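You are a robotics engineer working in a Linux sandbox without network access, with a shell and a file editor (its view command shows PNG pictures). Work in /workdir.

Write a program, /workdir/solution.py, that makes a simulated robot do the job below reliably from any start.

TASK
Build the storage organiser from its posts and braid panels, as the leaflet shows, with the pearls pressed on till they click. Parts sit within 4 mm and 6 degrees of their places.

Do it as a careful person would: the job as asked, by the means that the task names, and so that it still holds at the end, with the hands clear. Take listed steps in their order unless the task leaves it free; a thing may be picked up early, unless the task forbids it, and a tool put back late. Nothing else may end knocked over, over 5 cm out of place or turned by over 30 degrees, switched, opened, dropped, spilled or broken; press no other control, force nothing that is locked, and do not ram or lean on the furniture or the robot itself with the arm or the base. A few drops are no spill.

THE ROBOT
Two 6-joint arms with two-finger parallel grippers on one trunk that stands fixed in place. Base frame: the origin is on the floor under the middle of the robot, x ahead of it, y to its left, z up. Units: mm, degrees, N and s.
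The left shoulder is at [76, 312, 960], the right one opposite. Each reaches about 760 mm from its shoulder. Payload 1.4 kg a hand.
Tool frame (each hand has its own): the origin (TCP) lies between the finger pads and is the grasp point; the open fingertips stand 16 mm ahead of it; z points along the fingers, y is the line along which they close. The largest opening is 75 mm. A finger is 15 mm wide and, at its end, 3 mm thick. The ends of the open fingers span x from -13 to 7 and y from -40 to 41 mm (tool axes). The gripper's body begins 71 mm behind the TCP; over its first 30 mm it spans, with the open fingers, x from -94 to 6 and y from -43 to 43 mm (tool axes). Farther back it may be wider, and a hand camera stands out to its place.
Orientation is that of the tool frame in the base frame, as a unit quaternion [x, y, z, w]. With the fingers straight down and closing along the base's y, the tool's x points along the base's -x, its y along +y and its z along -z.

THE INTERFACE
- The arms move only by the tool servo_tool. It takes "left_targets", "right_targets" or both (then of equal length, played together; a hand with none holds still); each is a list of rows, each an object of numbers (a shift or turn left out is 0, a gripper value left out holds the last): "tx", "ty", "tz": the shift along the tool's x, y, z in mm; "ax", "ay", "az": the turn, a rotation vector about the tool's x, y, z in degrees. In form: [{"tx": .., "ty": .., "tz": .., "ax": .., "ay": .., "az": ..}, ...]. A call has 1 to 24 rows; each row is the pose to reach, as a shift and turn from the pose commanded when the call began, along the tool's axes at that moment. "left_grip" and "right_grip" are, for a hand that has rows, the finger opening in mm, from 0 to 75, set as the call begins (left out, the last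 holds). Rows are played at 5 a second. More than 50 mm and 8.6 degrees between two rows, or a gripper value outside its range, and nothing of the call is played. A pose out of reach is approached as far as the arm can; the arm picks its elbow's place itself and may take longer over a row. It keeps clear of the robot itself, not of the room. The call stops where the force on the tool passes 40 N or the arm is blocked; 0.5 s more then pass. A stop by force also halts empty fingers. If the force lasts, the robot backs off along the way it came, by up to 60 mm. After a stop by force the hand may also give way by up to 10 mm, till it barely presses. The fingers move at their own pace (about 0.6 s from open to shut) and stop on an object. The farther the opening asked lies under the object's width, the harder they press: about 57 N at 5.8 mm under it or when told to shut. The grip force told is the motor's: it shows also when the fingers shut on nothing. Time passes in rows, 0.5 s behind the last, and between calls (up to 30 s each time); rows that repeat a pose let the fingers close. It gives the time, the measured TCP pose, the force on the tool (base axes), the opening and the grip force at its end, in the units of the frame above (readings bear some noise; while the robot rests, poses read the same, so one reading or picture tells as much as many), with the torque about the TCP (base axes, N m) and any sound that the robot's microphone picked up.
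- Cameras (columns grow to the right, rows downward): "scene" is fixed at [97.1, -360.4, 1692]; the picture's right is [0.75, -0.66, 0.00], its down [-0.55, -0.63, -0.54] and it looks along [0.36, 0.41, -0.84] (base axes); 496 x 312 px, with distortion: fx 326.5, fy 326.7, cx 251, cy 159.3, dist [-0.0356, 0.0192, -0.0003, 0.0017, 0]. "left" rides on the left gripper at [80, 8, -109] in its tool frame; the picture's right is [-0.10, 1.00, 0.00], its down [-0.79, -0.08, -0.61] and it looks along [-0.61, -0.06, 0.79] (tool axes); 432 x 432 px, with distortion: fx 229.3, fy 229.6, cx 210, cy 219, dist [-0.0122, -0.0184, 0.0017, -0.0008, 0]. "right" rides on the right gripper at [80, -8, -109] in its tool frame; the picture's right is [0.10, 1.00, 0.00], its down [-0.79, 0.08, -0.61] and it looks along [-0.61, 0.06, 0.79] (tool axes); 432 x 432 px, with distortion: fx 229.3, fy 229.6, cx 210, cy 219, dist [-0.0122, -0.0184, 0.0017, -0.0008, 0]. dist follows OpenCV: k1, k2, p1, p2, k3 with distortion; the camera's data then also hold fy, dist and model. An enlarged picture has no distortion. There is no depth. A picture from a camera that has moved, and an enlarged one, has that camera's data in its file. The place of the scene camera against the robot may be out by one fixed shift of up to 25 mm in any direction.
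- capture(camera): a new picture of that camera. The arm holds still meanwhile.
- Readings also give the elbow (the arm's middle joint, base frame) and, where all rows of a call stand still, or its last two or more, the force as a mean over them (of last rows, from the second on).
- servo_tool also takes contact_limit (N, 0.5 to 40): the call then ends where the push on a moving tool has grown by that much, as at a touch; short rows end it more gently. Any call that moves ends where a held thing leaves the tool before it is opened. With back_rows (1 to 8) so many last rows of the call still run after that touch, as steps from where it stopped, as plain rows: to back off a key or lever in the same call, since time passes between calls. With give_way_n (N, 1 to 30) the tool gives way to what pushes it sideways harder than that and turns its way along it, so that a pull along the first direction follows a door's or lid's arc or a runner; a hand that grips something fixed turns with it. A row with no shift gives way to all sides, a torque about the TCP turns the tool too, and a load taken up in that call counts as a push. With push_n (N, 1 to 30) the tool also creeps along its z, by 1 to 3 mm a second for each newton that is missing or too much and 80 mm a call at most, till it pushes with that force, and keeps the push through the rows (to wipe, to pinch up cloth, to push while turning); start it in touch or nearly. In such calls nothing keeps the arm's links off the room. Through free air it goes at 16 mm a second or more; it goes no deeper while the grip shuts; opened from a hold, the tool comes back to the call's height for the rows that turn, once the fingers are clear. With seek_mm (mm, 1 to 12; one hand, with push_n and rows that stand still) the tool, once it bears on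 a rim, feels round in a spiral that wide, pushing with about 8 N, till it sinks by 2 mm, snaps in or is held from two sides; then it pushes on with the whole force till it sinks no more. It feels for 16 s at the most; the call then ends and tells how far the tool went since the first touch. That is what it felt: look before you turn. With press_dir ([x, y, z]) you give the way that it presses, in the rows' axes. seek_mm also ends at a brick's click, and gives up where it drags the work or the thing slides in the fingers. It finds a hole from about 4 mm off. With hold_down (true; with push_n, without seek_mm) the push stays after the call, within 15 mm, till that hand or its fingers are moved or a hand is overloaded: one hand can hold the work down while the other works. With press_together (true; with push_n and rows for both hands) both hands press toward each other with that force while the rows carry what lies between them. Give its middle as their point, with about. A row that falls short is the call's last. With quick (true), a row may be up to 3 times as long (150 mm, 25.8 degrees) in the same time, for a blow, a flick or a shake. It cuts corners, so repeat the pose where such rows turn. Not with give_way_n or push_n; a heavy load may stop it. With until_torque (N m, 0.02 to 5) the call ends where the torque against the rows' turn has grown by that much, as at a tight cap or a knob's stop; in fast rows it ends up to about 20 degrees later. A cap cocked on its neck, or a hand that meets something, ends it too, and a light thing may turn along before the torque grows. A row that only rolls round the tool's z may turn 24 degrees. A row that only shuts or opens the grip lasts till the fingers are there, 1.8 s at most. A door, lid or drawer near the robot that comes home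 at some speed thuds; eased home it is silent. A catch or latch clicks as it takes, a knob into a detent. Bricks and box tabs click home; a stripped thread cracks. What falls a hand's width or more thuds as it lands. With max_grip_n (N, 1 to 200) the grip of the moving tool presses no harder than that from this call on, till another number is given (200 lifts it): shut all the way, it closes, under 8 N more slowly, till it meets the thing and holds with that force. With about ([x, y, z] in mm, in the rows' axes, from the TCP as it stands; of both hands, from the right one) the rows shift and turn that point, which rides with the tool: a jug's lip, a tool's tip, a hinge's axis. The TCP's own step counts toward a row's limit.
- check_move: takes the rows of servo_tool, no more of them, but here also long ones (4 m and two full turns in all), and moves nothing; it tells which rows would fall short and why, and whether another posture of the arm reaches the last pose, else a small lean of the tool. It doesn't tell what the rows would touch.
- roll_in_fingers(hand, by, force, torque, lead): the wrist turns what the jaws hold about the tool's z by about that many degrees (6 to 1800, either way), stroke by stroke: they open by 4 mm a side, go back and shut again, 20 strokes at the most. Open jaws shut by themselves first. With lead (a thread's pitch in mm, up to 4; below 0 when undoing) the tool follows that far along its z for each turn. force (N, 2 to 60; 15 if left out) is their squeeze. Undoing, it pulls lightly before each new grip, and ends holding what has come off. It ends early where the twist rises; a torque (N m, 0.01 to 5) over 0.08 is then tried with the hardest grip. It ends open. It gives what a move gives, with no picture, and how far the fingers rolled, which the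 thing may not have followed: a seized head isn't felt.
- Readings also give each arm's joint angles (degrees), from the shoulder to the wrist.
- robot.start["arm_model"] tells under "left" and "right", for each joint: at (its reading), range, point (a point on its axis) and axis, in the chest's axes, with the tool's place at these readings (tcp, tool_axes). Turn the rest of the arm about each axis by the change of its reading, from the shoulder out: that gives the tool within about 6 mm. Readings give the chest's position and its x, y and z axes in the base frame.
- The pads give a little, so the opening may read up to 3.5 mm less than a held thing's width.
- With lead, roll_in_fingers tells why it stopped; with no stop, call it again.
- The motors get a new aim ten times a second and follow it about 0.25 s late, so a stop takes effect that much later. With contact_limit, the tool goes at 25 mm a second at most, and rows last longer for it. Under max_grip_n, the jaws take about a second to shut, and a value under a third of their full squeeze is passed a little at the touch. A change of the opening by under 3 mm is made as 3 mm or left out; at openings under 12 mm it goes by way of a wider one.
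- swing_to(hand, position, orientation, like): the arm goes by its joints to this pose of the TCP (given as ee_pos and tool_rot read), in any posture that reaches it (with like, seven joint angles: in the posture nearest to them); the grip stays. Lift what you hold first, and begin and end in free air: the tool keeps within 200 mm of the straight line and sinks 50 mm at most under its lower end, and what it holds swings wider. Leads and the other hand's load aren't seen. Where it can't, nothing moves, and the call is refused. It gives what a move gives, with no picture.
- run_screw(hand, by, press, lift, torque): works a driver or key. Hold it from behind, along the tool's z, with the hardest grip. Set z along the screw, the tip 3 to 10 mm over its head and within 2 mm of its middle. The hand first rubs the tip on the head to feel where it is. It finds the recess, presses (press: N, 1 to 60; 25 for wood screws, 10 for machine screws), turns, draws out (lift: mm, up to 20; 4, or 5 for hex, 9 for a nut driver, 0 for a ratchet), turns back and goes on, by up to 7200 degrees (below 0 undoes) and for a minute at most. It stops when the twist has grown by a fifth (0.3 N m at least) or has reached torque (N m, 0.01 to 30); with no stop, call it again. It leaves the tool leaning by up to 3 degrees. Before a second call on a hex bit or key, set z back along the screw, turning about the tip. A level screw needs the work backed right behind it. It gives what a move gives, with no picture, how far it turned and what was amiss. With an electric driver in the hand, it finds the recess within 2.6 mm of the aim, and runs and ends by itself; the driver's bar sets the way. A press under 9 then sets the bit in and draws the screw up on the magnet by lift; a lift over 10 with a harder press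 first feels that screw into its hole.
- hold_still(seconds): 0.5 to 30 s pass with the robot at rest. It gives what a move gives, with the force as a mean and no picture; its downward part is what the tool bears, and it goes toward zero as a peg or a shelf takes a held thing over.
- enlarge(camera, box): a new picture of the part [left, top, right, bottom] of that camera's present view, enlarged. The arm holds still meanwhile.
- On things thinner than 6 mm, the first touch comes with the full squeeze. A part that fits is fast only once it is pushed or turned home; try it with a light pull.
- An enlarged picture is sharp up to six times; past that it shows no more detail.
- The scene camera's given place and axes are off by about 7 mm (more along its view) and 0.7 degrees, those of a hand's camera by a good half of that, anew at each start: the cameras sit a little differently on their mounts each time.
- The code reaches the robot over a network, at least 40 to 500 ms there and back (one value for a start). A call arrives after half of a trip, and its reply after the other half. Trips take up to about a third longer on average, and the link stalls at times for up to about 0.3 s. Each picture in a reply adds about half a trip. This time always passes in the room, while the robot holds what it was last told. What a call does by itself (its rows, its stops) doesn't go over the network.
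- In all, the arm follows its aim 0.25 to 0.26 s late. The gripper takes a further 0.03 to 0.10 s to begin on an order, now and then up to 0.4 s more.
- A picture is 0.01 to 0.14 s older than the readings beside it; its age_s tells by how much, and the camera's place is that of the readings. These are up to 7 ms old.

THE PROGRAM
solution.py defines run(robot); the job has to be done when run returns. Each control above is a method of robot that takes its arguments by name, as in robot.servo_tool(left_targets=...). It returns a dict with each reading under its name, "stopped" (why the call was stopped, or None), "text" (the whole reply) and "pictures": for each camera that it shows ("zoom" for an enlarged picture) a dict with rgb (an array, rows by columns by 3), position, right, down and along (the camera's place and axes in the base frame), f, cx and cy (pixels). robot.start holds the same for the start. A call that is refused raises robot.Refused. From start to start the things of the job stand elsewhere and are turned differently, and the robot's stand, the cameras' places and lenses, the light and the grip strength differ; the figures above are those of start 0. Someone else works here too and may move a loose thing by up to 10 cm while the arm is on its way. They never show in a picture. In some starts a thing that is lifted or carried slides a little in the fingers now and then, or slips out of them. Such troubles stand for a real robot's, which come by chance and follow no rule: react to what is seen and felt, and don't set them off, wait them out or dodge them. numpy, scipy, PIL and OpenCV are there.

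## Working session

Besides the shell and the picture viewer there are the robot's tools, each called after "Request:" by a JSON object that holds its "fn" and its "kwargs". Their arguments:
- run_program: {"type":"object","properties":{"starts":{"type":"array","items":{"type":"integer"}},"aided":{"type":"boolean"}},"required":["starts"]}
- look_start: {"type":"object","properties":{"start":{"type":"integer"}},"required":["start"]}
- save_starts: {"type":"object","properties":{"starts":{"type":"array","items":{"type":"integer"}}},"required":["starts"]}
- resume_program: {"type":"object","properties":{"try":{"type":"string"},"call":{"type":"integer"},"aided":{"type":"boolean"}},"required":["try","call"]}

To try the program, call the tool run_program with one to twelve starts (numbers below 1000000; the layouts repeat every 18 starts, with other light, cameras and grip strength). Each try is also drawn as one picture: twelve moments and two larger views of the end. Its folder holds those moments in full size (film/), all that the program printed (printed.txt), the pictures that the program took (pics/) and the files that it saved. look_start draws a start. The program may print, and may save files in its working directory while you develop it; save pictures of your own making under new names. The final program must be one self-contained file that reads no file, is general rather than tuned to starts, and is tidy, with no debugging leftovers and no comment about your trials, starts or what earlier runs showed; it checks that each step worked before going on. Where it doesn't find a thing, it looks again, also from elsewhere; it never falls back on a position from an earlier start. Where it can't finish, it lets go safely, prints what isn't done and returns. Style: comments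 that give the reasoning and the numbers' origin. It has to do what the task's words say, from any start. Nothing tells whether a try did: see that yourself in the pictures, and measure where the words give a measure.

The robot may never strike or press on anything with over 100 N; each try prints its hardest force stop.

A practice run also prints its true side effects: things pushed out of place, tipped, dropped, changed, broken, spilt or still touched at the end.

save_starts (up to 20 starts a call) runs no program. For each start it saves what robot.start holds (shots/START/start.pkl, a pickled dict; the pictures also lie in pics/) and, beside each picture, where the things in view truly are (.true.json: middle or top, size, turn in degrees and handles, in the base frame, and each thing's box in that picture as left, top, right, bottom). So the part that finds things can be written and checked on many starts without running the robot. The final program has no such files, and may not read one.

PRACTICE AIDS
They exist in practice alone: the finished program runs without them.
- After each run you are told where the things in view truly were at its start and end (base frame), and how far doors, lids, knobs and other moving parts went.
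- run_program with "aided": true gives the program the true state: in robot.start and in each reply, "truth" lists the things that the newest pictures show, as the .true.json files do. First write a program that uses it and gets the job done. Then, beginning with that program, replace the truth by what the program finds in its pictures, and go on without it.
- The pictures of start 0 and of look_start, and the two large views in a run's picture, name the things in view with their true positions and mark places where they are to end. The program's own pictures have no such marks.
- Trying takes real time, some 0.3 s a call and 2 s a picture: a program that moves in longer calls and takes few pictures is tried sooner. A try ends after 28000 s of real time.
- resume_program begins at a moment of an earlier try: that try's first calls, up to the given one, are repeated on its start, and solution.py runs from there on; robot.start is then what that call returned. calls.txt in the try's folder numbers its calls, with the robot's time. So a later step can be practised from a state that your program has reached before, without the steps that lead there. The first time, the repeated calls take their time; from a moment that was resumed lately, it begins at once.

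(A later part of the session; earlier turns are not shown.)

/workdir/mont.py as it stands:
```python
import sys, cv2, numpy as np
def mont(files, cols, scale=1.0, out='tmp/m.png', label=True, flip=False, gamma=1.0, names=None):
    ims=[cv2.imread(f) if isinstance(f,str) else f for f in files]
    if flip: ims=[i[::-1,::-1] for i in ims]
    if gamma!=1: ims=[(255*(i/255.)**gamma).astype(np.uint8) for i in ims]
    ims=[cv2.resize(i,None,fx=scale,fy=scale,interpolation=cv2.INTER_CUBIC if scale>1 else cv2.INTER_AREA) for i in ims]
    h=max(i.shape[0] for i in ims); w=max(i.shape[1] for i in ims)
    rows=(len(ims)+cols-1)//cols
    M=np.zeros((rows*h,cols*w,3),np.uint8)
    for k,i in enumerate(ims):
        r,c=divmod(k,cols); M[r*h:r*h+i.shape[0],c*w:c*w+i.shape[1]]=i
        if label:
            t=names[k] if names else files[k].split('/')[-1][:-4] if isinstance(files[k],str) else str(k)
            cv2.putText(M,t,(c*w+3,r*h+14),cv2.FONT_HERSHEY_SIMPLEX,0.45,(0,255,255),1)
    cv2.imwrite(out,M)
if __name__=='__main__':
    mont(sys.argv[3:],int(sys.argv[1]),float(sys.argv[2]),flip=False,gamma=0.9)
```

Request:
{"fn": "run_program", "kwargs": {"starts": [106,112,95,96,98,99,100,101,102,103,104,105]}}

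```text
start 106: the program ran to its end; ended at 1258 s after 712 calls; force stops 0; side effects: none; picture: runs/046_start106/film.png
truly, at the start (base frame, mm): organiser base middle [500.0, 50.0, 757.0], turned -90.0 degrees; corner post middle [570.0, 420.0, 792.0], turned 162.0 degrees; corner post middle [450.0, 209.0, 792.0], turned -127.0 degrees; dark post middle [675.0, 341.0, 779.0], turned -21.0 degrees; dark post middle [306.0, 360.0, 788.0], turned 148.0 degrees; corner post middle [340.0, 408.0, 792.0], turned -42.0 degrees; corner post middle [425.0, 396.0, 792.0], turned -33.0 degrees; braid panel middle [580.0, -160.0, 780.0], turned -90.0 degrees; braid panel middle [515.0, -285.0, 780.0], turned -90.0 degrees; braid panel middle [450.0, -160.0, 780.0], turned -90.0 degrees; braid panel middle [385.0, -285.0, 780.0], turned -90.0 degrees; braid panel middle [450.0, -285.0, 780.0], turned -90.0 degrees; braid panel middle [515.0, -160.0, 780.0], turned -90.0 degrees; handle divider middle [580.0, -285.0, 803.0], turned -90.0 degrees; pearl finial middle [346.0, 115.0, 761.0], turned 63.0 degrees; pearl finial middle [252.0, 311.0, 752.0], turned 155.0 degrees
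truly, at the end (base frame, mm): organiser base middle [371.0, 21.0, 757.0], turned -90.0 degrees; corner post middle [421.0, -79.0, 796.0], turned 91.0 degrees; corner post middle [420.0, 121.0, 796.0], turned -178.0 degrees; dark post middle [321.0, 20.0, 792.0], turned 1.0 degrees; dark post middle [421.0, 21.0, 792.0], turned 91.0 degrees; corner post middle [320.0, 121.0, 796.0], turned -179.0 degrees; corner post middle [322.0, -80.0, 796.0], turned 180.0 degrees; braid panel middle [321.0, -29.0, 796.0], turned -89.0 degrees; braid panel middle [320.0, 70.0, 796.0], turned -90.0 degrees; braid panel middle [421.0, -28.0, 796.0], turned -89.0 degrees; braid panel middle [420.0, 71.0, 796.0], turned -90.0 degrees; braid panel middle [369.0, 120.0, 796.0], turned 180.0 degrees; braid panel middle [372.0, -80.0, 796.0], turned -179.0 degrees; handle divider middle [370.0, 21.0, 819.0], turned 0.0 degrees; pearl finial middle [420.0, 121.0, 846.0], turned -50.0 degrees; pearl finial middle [421.0, -79.0, 846.0], turned -154.0 degrees
all parts are fitted

start 112: the program ran to its end; ended at 1491 s after 751 calls; force stops 0; side effects: none; picture: runs/046_start112/film.png
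truly, at the start (base frame, mm): organiser base middle [500.0, 100.0, 757.0], turned -90.0 degrees; corner post middle [386.0, 199.0, 792.0], turned 54.0 degrees; corner post middle [371.0, 458.0, 792.0], turned 79.0 degrees; dark post middle [367.0, 503.0, 788.0], turned -141.0 degrees; dark post middle [698.0, 459.0, 751.0], turned 113.0 degrees; corner post middle [672.0, 388.0, 751.0], turned -140.0 degrees; corner post middle [482.0, 487.0, 792.0], turned 49.0 degrees; braid panel middle [580.0, -110.0, 780.0], turned -90.0 degrees; braid panel middle [515.0, -235.0, 780.0], turned -90.0 degrees; braid panel middle [450.0, -110.0, 780.0], turned -90.0 degrees; braid panel middle [385.0, -235.0, 780.0], turned -90.0 degrees; braid panel middle [450.0, -235.0, 780.0], turned -90.0 degrees; braid panel middle [515.0, -110.0, 780.0], turned -90.0 degrees; handle divider middle [580.0, -235.0, 803.0], turned -90.0 degrees; pearl finial middle [302.0, 329.0, 761.0], turned -178.0 degrees; pearl finial middle [399.0, 267.0, 761.0], turned -122.0 degrees
truly, at the end (base frame, mm): organiser base middle [373.0, 78.0, 757.0], turned -88.0 degrees; corner post middle [419.0, 180.0, 796.0], turned -86.0 degrees; corner post middle [327.0, -24.0, 796.0], turned -88.0 degrees; dark post middle [323.0, 76.0, 792.0], turned 2.0 degrees; dark post middle [423.0, 80.0, 792.0], turned 92.0 degrees; corner post middle [319.0, 176.0, 796.0], turned -180.0 degrees; corner post middle [427.0, -20.0, 796.0], turned 4.0 degrees; braid panel middle [325.0, 27.0, 796.0], turned -88.0 degrees; braid panel middle [321.0, 125.0, 796.0], turned -88.0 degrees; braid panel middle [424.0, 31.0, 796.0], turned -88.0 degrees; braid panel middle [422.0, 129.0, 796.0], turned -88.0 degrees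; braid panel middle [370.0, 177.0, 796.0], turned -178.0 degrees; braid panel middle [377.0, -22.0, 796.0], turned -178.0 degrees; handle divider middle [373.0, 77.0, 819.0], turned 2.0 degrees; pearl finial middle [419.0, 180.0, 846.0], turned 35.0 degrees; pearl finial middle [327.0, -24.0, 846.0], turned -176.0 degrees
all parts are fitted

start 95: the program ran to its end; ended at 1252 s after 654 calls; force stops 0; side effects: none; picture: runs/046_start95/film.png
truly, at the start (base frame, mm): organiser base middle [501.0, 96.0, 757.0], turned -91.0 degrees; corner post middle [504.0, 480.0, 792.0], turned -71.0 degrees; corner post middle [452.0, 491.0, 792.0], turned 157.0 degrees; dark post middle [374.0, 196.0, 788.0], turned -47.0 degrees; dark post middle [397.0, 322.0, 788.0], turned -132.0 degrees; corner post middle [355.0, 461.0, 792.0], turned -41.0 degrees; corner post middle [330.0, 199.0, 792.0], turned -152.0 degrees; braid panel middle [579.0, -115.0, 780.0], turned -91.0 degrees; braid panel middle [512.0, -239.0, 780.0], turned -91.0 degrees; braid panel middle [449.0, -114.0, 780.0], turned -91.0 degrees; braid panel middle [382.0, -238.0, 780.0], turned -91.0 degrees; braid panel middle [447.0, -239.0, 780.0], turned -91.0 degrees; braid panel middle [514.0, -114.0, 780.0], turned -91.0 degrees; handle divider middle [577.0, -240.0, 803.0], turned -91.0 degrees; pearl finial middle [566.0, 490.0, 761.0], turned -86.0 degrees; pearl finial middle [657.0, 480.0, 752.0], turned 146.0 degrees
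truly, at the end (base frame, mm): organiser base middle [364.0, 63.0, 757.0], turned -88.0 degrees; corner post middle [416.0, -36.0, 796.0], turned -88.0 degrees; corner post middle [411.0, 164.0, 796.0], turned 93.0 degrees; dark post middle [313.0, 61.0, 792.0], turned -88.0 degrees; dark post middle [413.0, 64.0, 792.0], turned -178.0 degrees; corner post middle [311.0, 161.0, 796.0], turned -180.0 degrees; corner post middle [316.0, -38.0, 796.0], turned -178.0 degrees; braid panel middle [315.0, 12.0, 796.0], turned -88.0 degrees; braid panel middle [312.0, 110.0, 796.0], turned -88.0 degrees; braid panel middle [414.0, 15.0, 796.0], turned -88.0 degrees; braid panel middle [412.0, 113.0, 796.0], turned -89.0 degrees; braid panel middle [361.0, 162.0, 796.0], turned -178.0 degrees; braid panel middle [366.0, -38.0, 796.0], turned -178.0 degrees; handle divider middle [363.0, 62.0, 819.0], turned 2.0 degrees; pearl finial middle [416.0, -36.0, 846.0], turned -29.0 degrees; pearl finial middle [316.0, -38.0, 846.0], turned 145.0 degrees
all parts are fitted

start 96: the program ran to its end; ended at 1483 s after 789 calls; force stops 0; side effects: none; picture: runs/046_start96/film.png
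truly, at the start (base frame, mm): organiser base middle [550.0, 50.0, 757.0], turned -90.0 degrees; corner post middle [468.0, 302.0, 792.0], turned 130.0 degrees; corner post middle [379.0, 415.0, 792.0], turned -33.0 degrees; dark post middle [490.0, 206.0, 788.0], turned 12.0 degrees; dark post middle [590.0, 443.0, 788.0], turned -85.0 degrees; corner post middle [679.0, 304.0, 783.0], turned 10.0 degrees; corner post middle [360.0, 262.0, 792.0], turned 86.0 degrees; braid panel middle [630.0, -160.0, 780.0], turned -90.0 degrees; braid panel middle [565.0, -285.0, 780.0], turned -90.0 degrees; braid panel middle [500.0, -160.0, 780.0], turned -90.0 degrees; braid panel middle [435.0, -285.0, 780.0], turned -90.0 degrees; braid panel middle [500.0, -285.0, 780.0], turned -90.0 degrees; braid panel middle [565.0, -160.0, 780.0], turned -90.0 degrees; handle divider middle [630.0, -285.0, 803.0], turned -90.0 degrees; pearl finial middle [349.0, 182.0, 761.0], turned -17.0 degrees; pearl finial middle [426.0, 317.0, 761.0], turned 95.0 degrees
truly, at the end (base frame, mm): organiser base middle [412.0, 42.0, 757.0], turned -91.0 degrees; corner post middle [463.0, 142.0, 796.0], turned 89.0 degrees; corner post middle [361.0, -57.0, 796.0], turned -91.0 degrees; dark post middle [462.0, 41.0, 792.0], turned 0.0 degrees; dark post middle [362.0, 43.0, 792.0], turned -91.0 degrees; corner post middle [461.0, -59.0, 796.0], turned 0.0 degrees; corner post middle [363.0, 143.0, 796.0], turned 89.0 degrees; braid panel middle [361.0, -8.0, 796.0], turned -91.0 degrees; braid panel middle [363.0, 92.0, 796.0], turned -91.0 degrees; braid panel middle [463.0, 91.0, 796.0], turned -91.0 degrees; braid panel middle [462.0, -9.0, 796.0], turned -91.0 degrees; braid panel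 middle [413.0, 142.0, 796.0], turned 179.0 degrees; braid panel middle [410.0, -58.0, 796.0], turned 179.0 degrees; handle divider middle [411.0, 41.0, 819.0], turned -1.0 degrees; pearl finial middle [361.0, -57.0, 846.0], turned -82.0 degrees; pearl finial middle [363.0, 143.0, 846.0], turned -15.0 degrees
all parts are fitted
the last look could not confirm: green panel

start 98: the program ran to its end; ended at 1132 s after 639 calls; force stops 0; side effects: none; picture: runs/046_start98/film.png
truly, at the start (base frame, mm): organiser base middle [500.0, 50.0, 757.0], turned -90.0 degrees; corner post middle [451.0, 444.0, 792.0], turned -8.0 degrees; corner post middle [400.0, 387.0, 792.0], turned 95.0 degrees; dark post middle [531.0, 416.0, 788.0], turned -155.0 degrees; dark post middle [409.0, 244.0, 788.0], turned 170.0 degrees; corner post middle [597.0, 453.0, 792.0], turned 90.0 degrees; corner post middle [326.0, 151.0, 792.0], turned -96.0 degrees; braid panel middle [580.0, -160.0, 780.0], turned -90.0 degrees; braid panel middle [515.0, -285.0, 780.0], turned -90.0 degrees; braid panel middle [450.0, -160.0, 780.0], turned -90.0 degrees; braid panel middle [385.0, -285.0, 780.0], turned -90.0 degrees; braid panel middle [450.0, -285.0, 780.0], turned -90.0 degrees; braid panel middle [515.0, -160.0, 780.0], turned -90.0 degrees; handle divider middle [580.0, -285.0, 803.0], turned -90.0 degrees; pearl finial middle [396.0, 105.0, 761.0], turned -52.0 degrees; pearl finial middle [342.0, 337.0, 761.0], turned 120.0 degrees
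truly, at the end (base frame, mm): organiser base middle [368.0, 20.0, 757.0], turned -89.0 degrees; corner post middle [319.0, -80.0, 796.0], turned -179.0 degrees; corner post middle [317.0, 120.0, 796.0], turned 1.0 degrees; dark post middle [318.0, 20.0, 792.0], turned -180.0 degrees; dark post middle [418.0, 21.0, 792.0], turned -179.0 degrees; corner post middle [419.0, -79.0, 796.0], turned 91.0 degrees; corner post middle [417.0, 121.0, 796.0], turned -89.0 degrees; braid panel middle [318.0, -30.0, 796.0], turned -89.0 degrees; braid panel middle [318.0, 70.0, 796.0], turned -89.0 degrees; braid panel middle [418.0, -29.0, 796.0], turned -90.0 degrees; braid panel middle [418.0, 70.0, 796.0], turned -90.0 degrees; braid panel middle [367.0, 120.0, 796.0], turned -180.0 degrees; braid panel middle [369.0, -80.0, 796.0], turned -179.0 degrees; handle divider middle [368.0, 20.0, 819.0], turned 1.0 degrees; pearl finial middle [317.0, 120.0, 846.0], turned -119.0 degrees; pearl finial middle [319.0, -80.0, 846.0], turned -89.0 degrees
all parts are fitted

start 99: the program ran to its end; ended at 2018 s after 636 calls; force stops 0; side effects: none; picture: runs/046_start99/film.png
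truly, at the start (base frame, mm): organiser base middle [449.0, -53.0, 757.0], turned -91.0 degrees; corner post middle [407.0, 229.0, 792.0], turned -48.0 degrees; corner post middle [369.0, 288.0, 792.0], turned -105.0 degrees; dark post middle [429.0, 339.0, 788.0], turned -56.0 degrees; dark post middle [603.0, 248.0, 779.0], turned -151.0 degrees; corner post middle [274.0, 203.0, 792.0], turned 161.0 degrees; corner post middle [406.0, 148.0, 792.0], turned 6.0 degrees; braid panel middle [525.0, -265.0, 780.0], turned -91.0 degrees; braid panel middle [458.0, -389.0, 780.0], turned -91.0 degrees; braid panel middle [395.0, -263.0, 780.0], turned -91.0 degrees; braid panel middle [328.0, -386.0, 780.0], turned -91.0 degrees; braid panel middle [393.0, -387.0, 780.0], turned -91.0 degrees; braid panel middle [460.0, -264.0, 780.0], turned -91.0 degrees; handle divider middle [523.0, -390.0, 803.0], turned -91.0 degrees; pearl finial middle [294.0, 72.0, 761.0], turned 9.0 degrees; pearl finial middle [280.0, 313.0, 761.0], turned -134.0 degrees
truly, at the end (base frame, mm): organiser base middle [310.0, 246.0, 757.0], turned -66.0 degrees; dark post middle [264.0, 225.0, 792.0], turned -66.0 degrees; dark post middle [603.0, 248.0, 779.0], turned -151.0 degrees; corner post middle [227.0, 447.0, 760.0], turned -80.0 degrees; braid panel middle [559.0, 95.0, 780.0], turned -65.0 degrees; braid panel middle [553.0, -45.0, 780.0], turned -65.0 degrees; braid panel middle [441.0, 40.0, 780.0], turned -65.0 degrees; braid panel middle [314.0, -203.0, 771.0], turned -111.0 degrees; braid panel middle [495.0, -73.0, 780.0], turned -65.0 degrees; braid panel middle [500.0, 67.0, 780.0], turned -64.0 degrees; handle divider middle [612.0, -18.0, 803.0], turned -65.0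 degrees; pearl finial middle [844.0, 608.0, 752.0], turned 98.0 degrees; black work board middle [356.0, 231.0, 752.0], turned -65.0 degrees; napkin middle [563.0, 541.0, 758.0], its own corners [[586.0, 628.0, 741.0], [615.0, 533.0, 741.0], [479.0, 545.0, 741.0], [516.0, 627.0, 741.0]], 25% lying open
stopped: not to be found: light post, red panel, red panel, green panel, divider, pearl, pearl, pearl
not in place: light post, dark post, light post, light post, light post, red panel, red panel, red panel, red panel, green panel, green panel, divider, pearl, pearl, pearl, pearl

start 100: the program ran to its end; ended at 1465 s after 741 calls; force stops 1, the hardest at 48 N; side effects: none; picture: runs/046_start100/film.png
truly, at the start (base frame, mm): organiser base middle [450.0, -50.0, 757.0], turned -90.0 degrees; corner post middle [360.0, 225.0, 792.0], turned 103.0 degrees; corner post middle [584.0, 263.0, 783.0], turned 73.0 degrees; dark post middle [508.0, 334.0, 788.0], turned 102.0 degrees; dark post middle [323.0, 326.0, 788.0], turned 103.0 degrees; corner post middle [417.0, 359.0, 792.0], turned -85.0 degrees; corner post middle [262.0, 218.0, 792.0], turned 28.0 degrees; braid panel middle [530.0, -260.0, 780.0], turned -90.0 degrees; braid panel middle [465.0, -385.0, 780.0], turned -90.0 degrees; braid panel middle [400.0, -260.0, 780.0], turned -90.0 degrees; braid panel middle [335.0, -385.0, 780.0], turned -90.0 degrees; braid panel middle [400.0, -385.0, 780.0], turned -90.0 degrees; braid panel middle [465.0, -260.0, 780.0], turned -90.0 degrees; handle divider middle [530.0, -385.0, 803.0], turned -90.0 degrees; pearl finial middle [309.0, -1.0, 761.0], turned -131.0 degrees; pearl finial middle [262.0, 159.0, 761.0], turned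 -165.0 degrees
truly, at the end (base frame, mm): organiser base middle [369.0, -17.0, 757.0], turned -91.0 degrees; corner post middle [320.0, 83.0, 796.0], turned -1.0 degrees; corner post middle [420.0, 82.0, 796.0], turned 0.0 degrees; dark post middle [318.0, -17.0, 792.0], turned 89.0 degrees; dark post middle [418.0, -18.0, 792.0], turned -91.0 degrees; corner post middle [317.0, -116.0, 796.0], turned 179.0 degrees; corner post middle [417.0, -118.0, 796.0], turned 0.0 degrees; braid panel middle [318.0, -66.0, 796.0], turned -90.0 degrees; braid panel middle [319.0, 33.0, 796.0], turned -92.0 degrees; braid panel middle [417.0, -68.0, 796.0], turned -91.0 degrees; braid panel middle [420.0, 31.0, 796.0], turned 89.0 degrees; braid panel middle [369.0, 83.0, 796.0], turned -1.0 degrees; braid panel middle [367.0, -117.0, 796.0], turned 179.0 degrees; handle divider middle [368.0, -18.0, 819.0], turned -1.0 degrees; pearl finial middle [420.0, 82.0, 846.0], turned -63.0 degrees; pearl finial middle [320.0, 83.0, 846.0], turned 88.0 degrees
all parts are fitted

start 101: the program ran to its end; ended at 1446 s after 711 calls; force stops 0; side effects: none; picture: runs/046_start101/film.png
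truly, at the start (base frame, mm): organiser base middle [500.0, 100.0, 757.0], turned -90.0 degrees; corner post middle [339.0, 322.0, 792.0], turned -47.0 degrees; corner post middle [340.0, 270.0, 792.0], turned -177.0 degrees; dark post middle [382.0, 228.0, 788.0], turned -64.0 degrees; dark post middle [655.0, 399.0, 779.0], turned 112.0 degrees; corner post middle [328.0, 388.0, 792.0], turned 82.0 degrees; corner post middle [580.0, 457.0, 792.0], turned 19.0 degrees; braid panel middle [580.0, -110.0, 780.0], turned -90.0 degrees; braid panel middle [515.0, -235.0, 780.0], turned -90.0 degrees; braid panel middle [450.0, -110.0, 780.0], turned -90.0 degrees; braid panel middle [385.0, -235.0, 780.0], turned -90.0 degrees; braid panel middle [450.0, -235.0, 780.0], turned -90.0 degrees; braid panel middle [515.0, -110.0, 780.0], turned -90.0 degrees; handle divider middle [580.0, -235.0, 803.0], turned -90.0 degrees; pearl finial middle [339.0, 227.0, 761.0], turned 144.0 degrees; pearl finial middle [406.0, 285.0, 761.0], turned 47.0 degrees
truly, at the end (base frame, mm): organiser base middle [366.0, 72.0, 757.0], turned -88.0 degrees; corner post middle [313.0, 171.0, 796.0], turned -179.0 degrees; corner post middle [319.0, -29.0, 796.0], turned 2.0 degrees; dark post middle [316.0, 71.0, 792.0], turned -88.0 degrees; dark post middle [416.0, 74.0, 792.0], turned 91.0 degrees; corner post middle [414.0, 174.0, 796.0], turned -88.0 degrees; corner post middle [419.0, -26.0, 796.0], turned 2.0 degrees; braid panel middle [317.0, 20.0, 796.0], turned -89.0 degrees; braid panel middle [315.0, 121.0, 796.0], turned -89.0 degrees; braid panel middle [417.0, 24.0, 796.0], turned -88.0 degrees; braid panel middle [416.0, 123.0, 796.0], turned -88.0 degrees; braid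 panel middle [363.0, 172.0, 796.0], turned -178.0 degrees; braid panel middle [368.0, -28.0, 796.0], turned -179.0 degrees; handle divider middle [366.0, 72.0, 819.0], turned 2.0 degrees; pearl finial middle [313.0, 171.0, 846.0], turned 149.0 degrees; pearl finial middle [319.0, -29.0, 846.0], turned -26.0 degrees
all parts are fitted

start 102: the program ran to its end; ended at 1130 s after 523 calls; force stops 0; side effects: og pearl on the floor; picture: runs/046_start102/film.png
truly, at the start (base frame, mm): organiser base middle [500.0, 50.0, 757.0], turned -90.0 degrees; corner post middle [448.0, 244.0, 792.0], turned 61.0 degrees; corner post middle [662.0, 355.0, 783.0], turned -102.0 degrees; dark post middle [318.0, 127.0, 788.0], turned -78.0 degrees; dark post middle [582.0, 450.0, 788.0], turned -173.0 degrees; corner post middle [437.0, 348.0, 792.0], turned 12.0 degrees; corner post middle [425.0, 430.0, 792.0], turned -178.0 degrees; braid panel middle [580.0, -160.0, 780.0], turned -90.0 degrees; braid panel middle [515.0, -285.0, 780.0], turned -90.0 degrees; braid panel middle [450.0, -160.0, 780.0], turned -90.0 degrees; braid panel middle [385.0, -285.0, 780.0], turned -90.0 degrees; braid panel middle [450.0, -285.0, 780.0], turned -90.0 degrees; braid panel middle [515.0, -160.0, 780.0], turned -90.0 degrees; handle divider middle [580.0, -285.0, 803.0], turned -90.0 degrees; pearl finial middle [372.0, 370.0, 761.0], turned -35.0 degrees; pearl finial middle [371.0, 158.0, 761.0], turned 80.0 degrees
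truly, at the end (base frame, mm): organiser base middle [361.0, 20.0, 757.0], turned -90.0 degrees; corner post middle [411.0, 120.0, 796.0], turned -1.0 degrees; corner post middle [410.0, -80.0, 796.0], turned -180.0 degrees; dark post middle [310.0, 20.0, 792.0], turned -90.0 degrees; dark post middle [411.0, 20.0, 792.0], turned 179.0 degrees; corner post middle [311.0, 120.0, 796.0], turned -90.0 degrees; corner post middle [310.0, -80.0, 796.0], turned 91.0 degrees; braid panel middle [580.0, -160.0, 780.0], turned -90.0 degrees; braid panel middle [515.0, -285.0, 780.0], turned -90.0 degrees; braid panel middle [450.0, -160.0, 780.0], turned -90.0 degrees; braid panel middle [385.0, -285.0, 780.0], turned -90.0 degrees; braid panel middle [450.0, -285.0, 780.0], turned -90.0 degrees; braid panel middle [515.0, -160.0, 780.0], turned -90.0 degrees; handle divider middle [580.0, -285.0, 803.0], turned -90.0 degrees; pearl finial middle [407.0, 441.0, 764.0], turned 179.0 degrees; pearl finial middle [362.0, 261.0, 764.0], turned 152.0 degrees
stopped: not to be found: pearl
not in place: red panel, red panel, red panel, red panel, green panel, green panel, divider, pearl, pearl, pearl, pearl

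start 103: the program ran to its end; ended at 1410 s after 721 calls; force stops 1, the hardest at 40 N; side effects: none; picture: runs/046_start103/film.png
truly, at the start (base frame, mm): organiser base middle [500.0, 50.0, 757.0], turned -90.0 degrees; corner post middle [531.0, 446.0, 792.0], turned 150.0 degrees; corner post middle [358.0, 446.0, 792.0], turned -16.0 degrees; dark post middle [326.0, 228.0, 788.0], turned -106.0 degrees; dark post middle [336.0, 127.0, 788.0], turned 113.0 degrees; corner post middle [427.0, 250.0, 792.0], turned 126.0 degrees; corner post middle [635.0, 348.0, 783.0], turned 28.0 degrees; braid panel middle [580.0, -160.0, 780.0], turned -90.0 degrees; braid panel middle [515.0, -285.0, 780.0], turned -90.0 degrees; braid panel middle [450.0, -160.0, 780.0], turned -90.0 degrees; braid panel middle [385.0, -285.0, 780.0], turned -90.0 degrees; braid panel middle [450.0, -285.0, 780.0], turned -90.0 degrees; braid panel middle [515.0, -160.0, 780.0], turned -90.0 degrees; handle divider middle [580.0, -285.0, 803.0], turned -90.0 degrees; pearl finial middle [267.0, 105.0, 755.0], turned 66.0 degrees; pearl finial middle [343.0, 347.0, 761.0], turned -55.0 degrees
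truly, at the end (base frame, mm): organiser base middle [370.0, 22.0, 757.0], turned -90.0 degrees; corner post middle [421.0, 122.0, 796.0], turned 91.0 degrees; corner post middle [321.0, 123.0, 796.0], turned 179.0 degrees; dark post middle [420.0, 22.0, 792.0], turned -180.0 degrees; dark post middle [320.0, 22.0, 792.0], turned 89.0 degrees; corner post middle [320.0, -77.0, 796.0], turned -1.0 degrees; corner post middle [420.0, -78.0, 796.0], turned 0.0 degrees; braid panel middle [319.0, -28.0, 796.0], turned -91.0 degrees; braid panel middle [321.0, 72.0, 796.0], turned 89.0 degrees; braid panel middle [420.0, -27.0, 796.0], turned -90.0 degrees; braid panel middle [420.0, 71.0, 796.0], turned -91.0 degrees; braid panel middle [371.0, 122.0, 796.0], turned 179.0 degrees; braid panel middle [370.0, -78.0, 796.0], turned -180.0 degrees; handle divider middle [370.0, 21.0, 819.0], turned 0.0 degrees; pearl finial middle [421.0, 122.0, 846.0], turned 179.0 degrees; pearl finial middle [321.0, 123.0, 846.0], turned -87.0 degrees
all parts are fitted

start 104: the program ran to its end; ended at 1395 s after 718 calls; force stops 0; side effects: none; picture: runs/046_start104/film.png
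truly, at the start (base frame, mm): organiser base middle [500.0, -50.0, 757.0], turned -90.0 degrees; corner post middle [314.0, 201.0, 792.0], turned 127.0 degrees; corner post middle [630.0, 262.0, 783.0], turned -23.0 degrees; dark post middle [534.0, 313.0, 788.0], turned 122.0 degrees; dark post middle [606.0, -6.0, 788.0], turned 98.0 degrees; corner post middle [381.0, 180.0, 792.0], turned 37.0 degrees; corner post middle [346.0, 110.0, 792.0], turned 65.0 degrees; braid panel middle [580.0, -260.0, 780.0], turned -90.0 degrees; braid panel middle [515.0, -385.0, 780.0], turned -90.0 degrees; braid panel middle [450.0, -260.0, 780.0], turned -90.0 degrees; braid panel middle [385.0, -385.0, 780.0], turned -90.0 degrees; braid panel middle [450.0, -385.0, 780.0], turned -90.0 degrees; braid panel middle [515.0, -260.0, 780.0], turned -90.0 degrees; handle divider middle [580.0, -385.0, 803.0], turned -90.0 degrees; pearl finial middle [328.0, 317.0, 761.0], turned -154.0 degrees; pearl finial middle [496.0, 356.0, 761.0], turned 94.0 degrees
truly, at the end (base frame, mm): organiser base middle [363.0, -17.0, 757.0], turned -92.0 degrees; corner post middle [310.0, -115.0, 796.0], turned 88.0 degrees; corner post middle [410.0, -118.0, 796.0], turned -90.0 degrees; dark post middle [413.0, -19.0, 792.0], turned 89.0 degrees; dark post middle [313.0, -15.0, 792.0], turned 88.0 degrees; corner post middle [416.0, 82.0, 796.0], turned 0.0 degrees; corner post middle [316.0, 84.0, 796.0], turned -1.0 degrees; braid panel middle [312.0, -64.0, 796.0], turned -92.0 degrees; braid panel middle [314.0, 34.0, 796.0], turned -92.0 degrees; braid panel middle [411.0, -68.0, 796.0], turned -91.0 degrees; braid panel middle [414.0, 31.0, 796.0], turned -92.0 degrees; braid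 panel middle [365.0, 83.0, 796.0], turned 178.0 degrees; braid panel middle [360.0, -117.0, 796.0], turned 178.0 degrees; handle divider middle [363.0, -18.0, 819.0], turned -2.0 degrees; pearl finial middle [410.0, -118.0, 846.0], turned -97.0 degrees; pearl finial middle [416.0, 82.0, 846.0], turned 178.0 degrees
all parts are fitted

start 105: the program ran to its end; ended at 1320 s after 709 calls; force stops 0; side effects: none; picture: runs/046_start105/film.png
truly, at the start (base frame, mm): organiser base middle [550.0, 0.0, 757.0], turned -90.0 degrees; corner post middle [691.0, 250.0, 783.0], turned -116.0 degrees; corner post middle [497.0, 374.0, 792.0], turned -48.0 degrees; dark post middle [395.0, 151.0, 788.0], turned -117.0 degrees; dark post middle [494.0, 263.0, 788.0], turned -66.0 degrees; corner post middle [688.0, 311.0, 783.0], turned 172.0 degrees; corner post middle [377.0, 199.0, 792.0], turned 27.0 degrees; braid panel middle [630.0, -210.0, 780.0], turned -90.0 degrees; braid panel middle [565.0, -335.0, 780.0], turned -90.0 degrees; braid panel middle [500.0, -210.0, 780.0], turned -90.0 degrees; braid panel middle [435.0, -335.0, 780.0], turned -90.0 degrees; braid panel middle [500.0, -335.0, 780.0], turned -90.0 degrees; braid panel middle [565.0, -210.0, 780.0], turned -90.0 degrees; handle divider middle [630.0, -335.0, 803.0], turned -90.0 degrees; pearl finial middle [585.0, 385.0, 761.0], turned -136.0 degrees; pearl finial middle [418.0, 53.0, 761.0], turned 104.0 degrees
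truly, at the end (base frame, mm): organiser base middle [416.0, 9.0, 757.0], turned -89.0 degrees; corner post middle [467.0, -90.0, 796.0], turned -179.0 degrees; corner post middle [367.0, -91.0, 796.0], turned -89.0 degrees; dark post middle [366.0, 9.0, 792.0], turned -179.0 degrees; dark post middle [466.0, 10.0, 792.0], turned -89.0 degrees; corner post middle [464.0, 110.0, 796.0], turned 92.0 degrees; corner post middle [364.0, 108.0, 796.0], turned 1.0 degrees; braid panel middle [366.0, -40.0, 796.0], turned -89.0 degrees; braid panel middle [365.0, 58.0, 796.0], turned 91.0 degrees; braid panel middle [466.0, -41.0, 796.0], turned -89.0 degrees; braid panel middle [465.0, 59.0, 796.0], turned 91.0 degrees; braid panel middle [414.0, 109.0, 796.0], turned 0.0 degrees; braid panel middle [417.0, -91.0, 796.0], turned -180.0 degrees; handle divider middle [415.0, 9.0, 819.0], turned 0.0 degrees; pearl finial middle [464.0, 110.0, 846.0], turned 26.0 degrees; pearl finial middle [467.0, -90.0, 846.0], turned -87.0 degrees
all parts are fitted
```

```bash
cd /workdir; cat runs/046_start99/printed.txt | head -20; grep -n "" runs/046_start99/calls.txt | sed -n '1,3p'; ls runs/046_start99/film; awk '{print $1,$2,$NF}' runs/046_start99/calls.txt | sed -n '85,260p' | awk '{printf "%s:%s:%s ", $1,$2,substr($3,1,5)}'; echo; head -3 runs/046_start99/calls.txt; ls runs/046_start99
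```

```text
stopped: not to be found: light post, red panel, red panel, green panel, divider, pearl, pearl, pearl
not in place: light post, dark post, light post, light post, light post, red panel, red panel, red panel, red panel, green panel, green panel, divider, pearl, pearl, pearl, pearl
1:1 1.7 s swing_to
2:2 3.2 s swing_to
3:3 5.0 s swing_to
00_0s.png
01_47s.png
02_83s.png
03_163s.png
04_272s.png
05_426s.png
06_598s.png
07_882s.png
08_1121s.png
09_1383s.png
10_1643s.png
11_2018s.png
85:108.9:swing 86:110.5:hold_ 87:111.1:captu 88:112.0:enlar 89:112.7:enlar 90:114.3:swing 91:145.8:servo 92:147.5:servo 93:148.0:enlar 94:150.8:servo 95:153.0:servo 96:154.8:servo 97:157.3:servo 98:161.5:servo 99:163.3:servo 100:165.7:servo 101:166.2:enlar 102:169.0:servo 103:169.5:enlar 104:172.2:servo 105:173.8:servo 106:175.4:servo 107:177.0:servo 108:179.5:servo 109:181.5:servo 110:182.9:servo 111:183.3:enlar 112:186.2:servo 113:188.1:servo 114:195.5:servo 115:196.6:swing 116:201.4:servo 117:203.3:servo 118:205.6:servo 119:206.1:enlar 120:208.8:servo 121:211.1:servo 122:212.9:servo 123:216.1:servo 124:221.6:servo 125:224.6:servo 126:227.2:servo 127:228.9:servo 128:231.1:servo 129:233.2:servo 130:242.8:servo 131:244.0:swing 132:248.4:servo 133:252.3:servo 134:255.3:servo 135:255.8:enlar 136:258.7:servo 137:260.9:servo 138:262.7:servo 139:267.6:servo 140:272.0:servo 141:275.9:servo 142:278.9:servo 143:281.4:servo 144:283.0:servo 145:285.2:servo 146:287.3:servo 147:295.7:servo 148:296.9:swing 149:301.7:servo 150:303.5:servo 151:304.0:enlar 152:306.8:servo 153:309.1:servo 154:311.1:servo 155:313.1:servo 156:315.1:servo 157:317.1:servo 158:318.9:servo 159:320.7:servo 160:323.0:servo 161:324.8:servo 162:325.3:enlar 163:340.6:servo 164:342.8:servo 165:345.0:servo 166:345.5:enlar 167:348.3:servo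 168:350.5:servo 169:352.3:servo 170:354.1:servo 171:358.8:servo 172:361.2:servo 173:366.8:servo 174:371.3:servo 175:374.7:servo 176:377.3:servo 177:382.5:servo 178:384.7:servo 179:387.1:servo 180:387.5:enlar 181:388.2:enlar 182:390.3:enlar 183:391.0:enlar 184:395.6:hold_ 185:398.1:servo 186:403.3:servo 187:407.1:servo 188:407.6:captu 189:408.4:enlar 190:413.4:servo 191:413.9:captu 192:414.6:enlar 193:419.5:servo 194:420.0:captu 195:420.7:enlar 196:426.3:servo 197:426.7:captu 198:427.4:enlar 199:438.3:servo 200:443.3:servo 201:445.7:servo 202:447.6:servo 203:453.5:servo 204:455.9:servo 205:456.4:enlar 206:457.1:enlar 207:459.4:enlar 208:460.1:enlar 209:465.2:hold_ 210:467.2:servo 211:471.7:servo 212:474.7:servo 213:480.2:servo 214:480.7:captu 215:481.4:enlar 216:486.3:servo 217:486.8:captu 218:487.5:enlar 219:492.3:servo 220:492.8:captu 221:493.5:enlar 222:499.0:servo 223:499.5:captu 224:500.2:enlar 225:510.9:servo 226:516.0:servo 227:517.8:servo 228:522.6:servo 229:525.6:servo 230:528.0:servo 231:528.5:enlar 232:529.2:enlar 233:531.3:enlar 234:531.9:enlar 235:536.1:hold_ 236:537.9:servo 237:543.1:servo 238:546.7:servo 239:547.2:captu 240:547.9:enlar 241:552.9:servo 242:553.3:captu 243:554.0:enlar 244:558.7:servo 245:559.2:captu 246:559.9:enlar 247:565.5:servo 248:566.0:captu 249:566.7:enlar 250:577.1:servo 251:582.1:servo 252:584.1:servo 253:585.9:servo 254:590.9:servo 255:592.7:servo 256:595.0:servo 257:595.5:enlar 258:596.2:enlar 259:598.2:enlar 260:599.0:enlar 
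1 1.7 s swing_to
2 3.2 s swing_to
3 5.0 s swing_to
calls.txt
film
film.png
pics
printed.txt
solution.py
```

View /workdir/runs/046_start99/film.png

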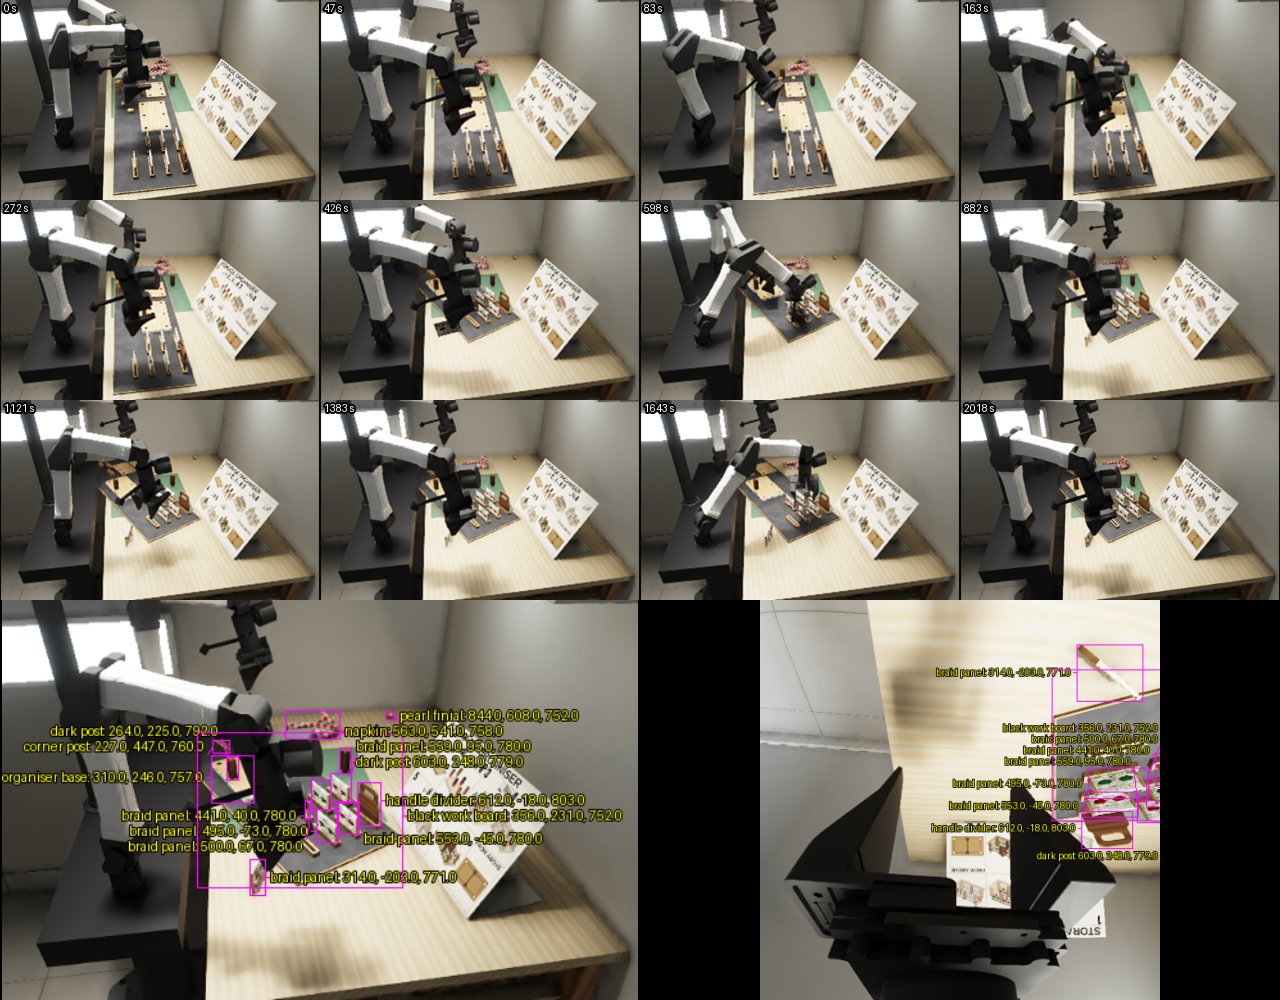

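View /workdir/runs/046_start102/film.png

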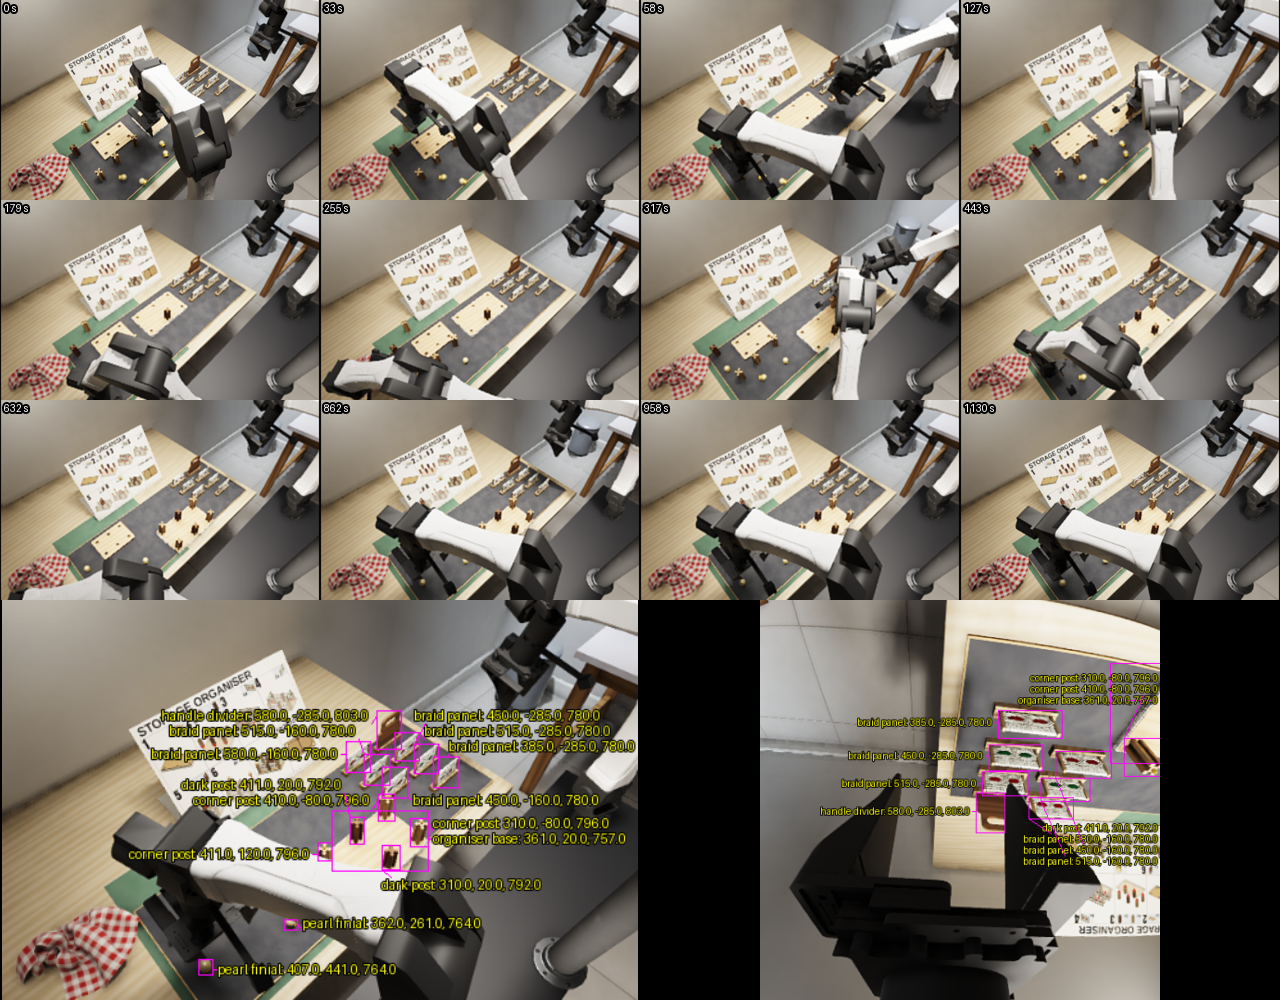

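```bash
cd /workdir; cat tmp/pc.py; python3 tmp/pc.py 046_start99 90 195 6 0.6; cp tmp/m.png tmp/m99.png; awk '{printf "%s:%s:%s ", $1,$2,substr($NF,1,5)}' runs/046_start102/calls.txt | cut -d' ' -f 290-420
```

```text
# montage of the program's pictures by call number: pc.py RUN_startS from to [cols scale]
import sys,glob
sys.path.insert(0,'/workdir')
from mont import mont
d='/workdir/runs/'+sys.argv[1]; a,b=int(sys.argv[2]),int(sys.argv[3])
calls=[l.split() for l in open(d+'/calls.txt')]; calls=[c for c in calls if c[3] in('enlarge','capture')]
fs=[f for f in sorted(glob.glob(d+'/pics/*.png'),key=lambda f:int(f.split('/')[-1].split('_')[0])) if not f.split('/')[-1].startswith('000_')]
assert len(fs)==len(calls),(len(fs),len(calls))
sel=[(f,'%s %ss'%(c[0],c[1])) for f,c in zip(fs,calls) if a<=int(c[0])<=b]
mont([s[0] for s in sel],int(sys.argv[4]) if len(sys.argv)>4 else 4,float(sys.argv[5]) if len(sys.argv)>5 else .6,flip=True,gamma=.8,names=[s[1] for s in sel])
print([s[0].split('/')[-1] for s in sel])
['113_zoom.png', '123_zoom.png', '125_zoom.png', '135_zoom.png', '144_zoom.png', '163_zoom.png', '183_zoom.png', '195_zoom.png', '200_zoom.png', '216_zoom.png', '217_zoom.png', '218_zoom.png', '219_zoom.png', '225_left.png', '226_zoom.png', '228_left.png', '229_zoom.png', '231_left.png', '232_zoom.png']
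290:483.5:servo 291:485.7:servo 292:487.2:servo 293:487.3:enlar 294:489.6:servo 295:491.5:servo 296:492.9:servo 297:495.2:servo 298:498.7:servo 299:500.8:servo 300:502.2:servo 301:504.3:servo 302:504.4:enlar 303:507.1:servo 304:507.3:enlar 305:509.6:servo 306:510.9:servo 307:512.2:servo 308:513.4:servo 309:515.5:servo 310:517.2:servo 311:518.2:servo 312:518.4:enlar 313:520.8:servo 314:522.3:servo 315:526.5:servo 316:527.3:swing 317:531.7:servo 318:535.7:servo 319:537.6:servo 320:537.7:enlar 321:540.1:servo 322:542.0:servo 323:543.5:servo 324:548.4:servo 325:553.1:servo 326:554.5:servo 327:556.6:servo 328:557.9:servo 329:559.8:servo 330:561.4:servo 331:563.5:servo 332:564.3:swing 333:568.7:servo 334:571.7:servo 335:573.6:servo 336:573.7:enlar 337:574.1:enlar 338:576.0:hold_ 339:577.5:servo 340:581.5:servo 341:583.4:servo 342:583.5:captu 343:583.7:enlar 344:588.3:servo 345:588.5:captu 346:588.7:enlar 347:592.9:servo 348:593.0:captu 349:593.2:enlar 350:597.6:servo 351:597.7:captu 352:597.9:enlar 353:632.0:servo 354:632.2:captu 355:632.4:enlar 356:636.8:servo 357:636.9:captu 358:637.1:enlar 359:641.3:servo 360:641.4:captu 361:641.7:enlar 362:645.3:servo 363:645.4:captu 364:645.6:enlar 365:651.6:servo 366:651.7:captu 367:651.9:enlar 368:654.7:servo 369:654.9:captu 370:655.1:enlar 371:658.3:servo 372:658.4:captu 373:658.6:enlar 374:661.4:servo 375:661.5:captu 376:661.8:enlar 377:678.0:servo 378:679.7:servo 379:679.8:captu 380:680.0:enlar 381:684.6:servo 382:684.8:captu 383:685.0:enlar 384:689.1:servo 385:689.3:captu 386:689.5:enlar 387:693.7:servo 388:693.8:captu 389:694.0:enlar 390:721.0:servo 391:721.1:captu 392:721.4:enlar 393:724.8:servo 394:725.0:captu 395:725.2:enlar 396:728.5:servo 397:728.7:captu 398:728.9:enlar 399:732.1:servo 400:732.2:captu 401:732.4:enlar 402:759.9:servo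 403:761.9:servo 404:762.0:captu 405:762.2:enlar 406:766.4:servo 407:766.5:captu 408:766.8:enlar 409:771.3:servo 410:771.5:captu 411:771.7:enlar 412:776.5:servo 413:776.6:captu 414:776.9:enlar 415:793.3:servo 416:796.3:servo 417:796.5:captu 418:796.7:enlar 419:801.4:servo 420:804.3:servo
```

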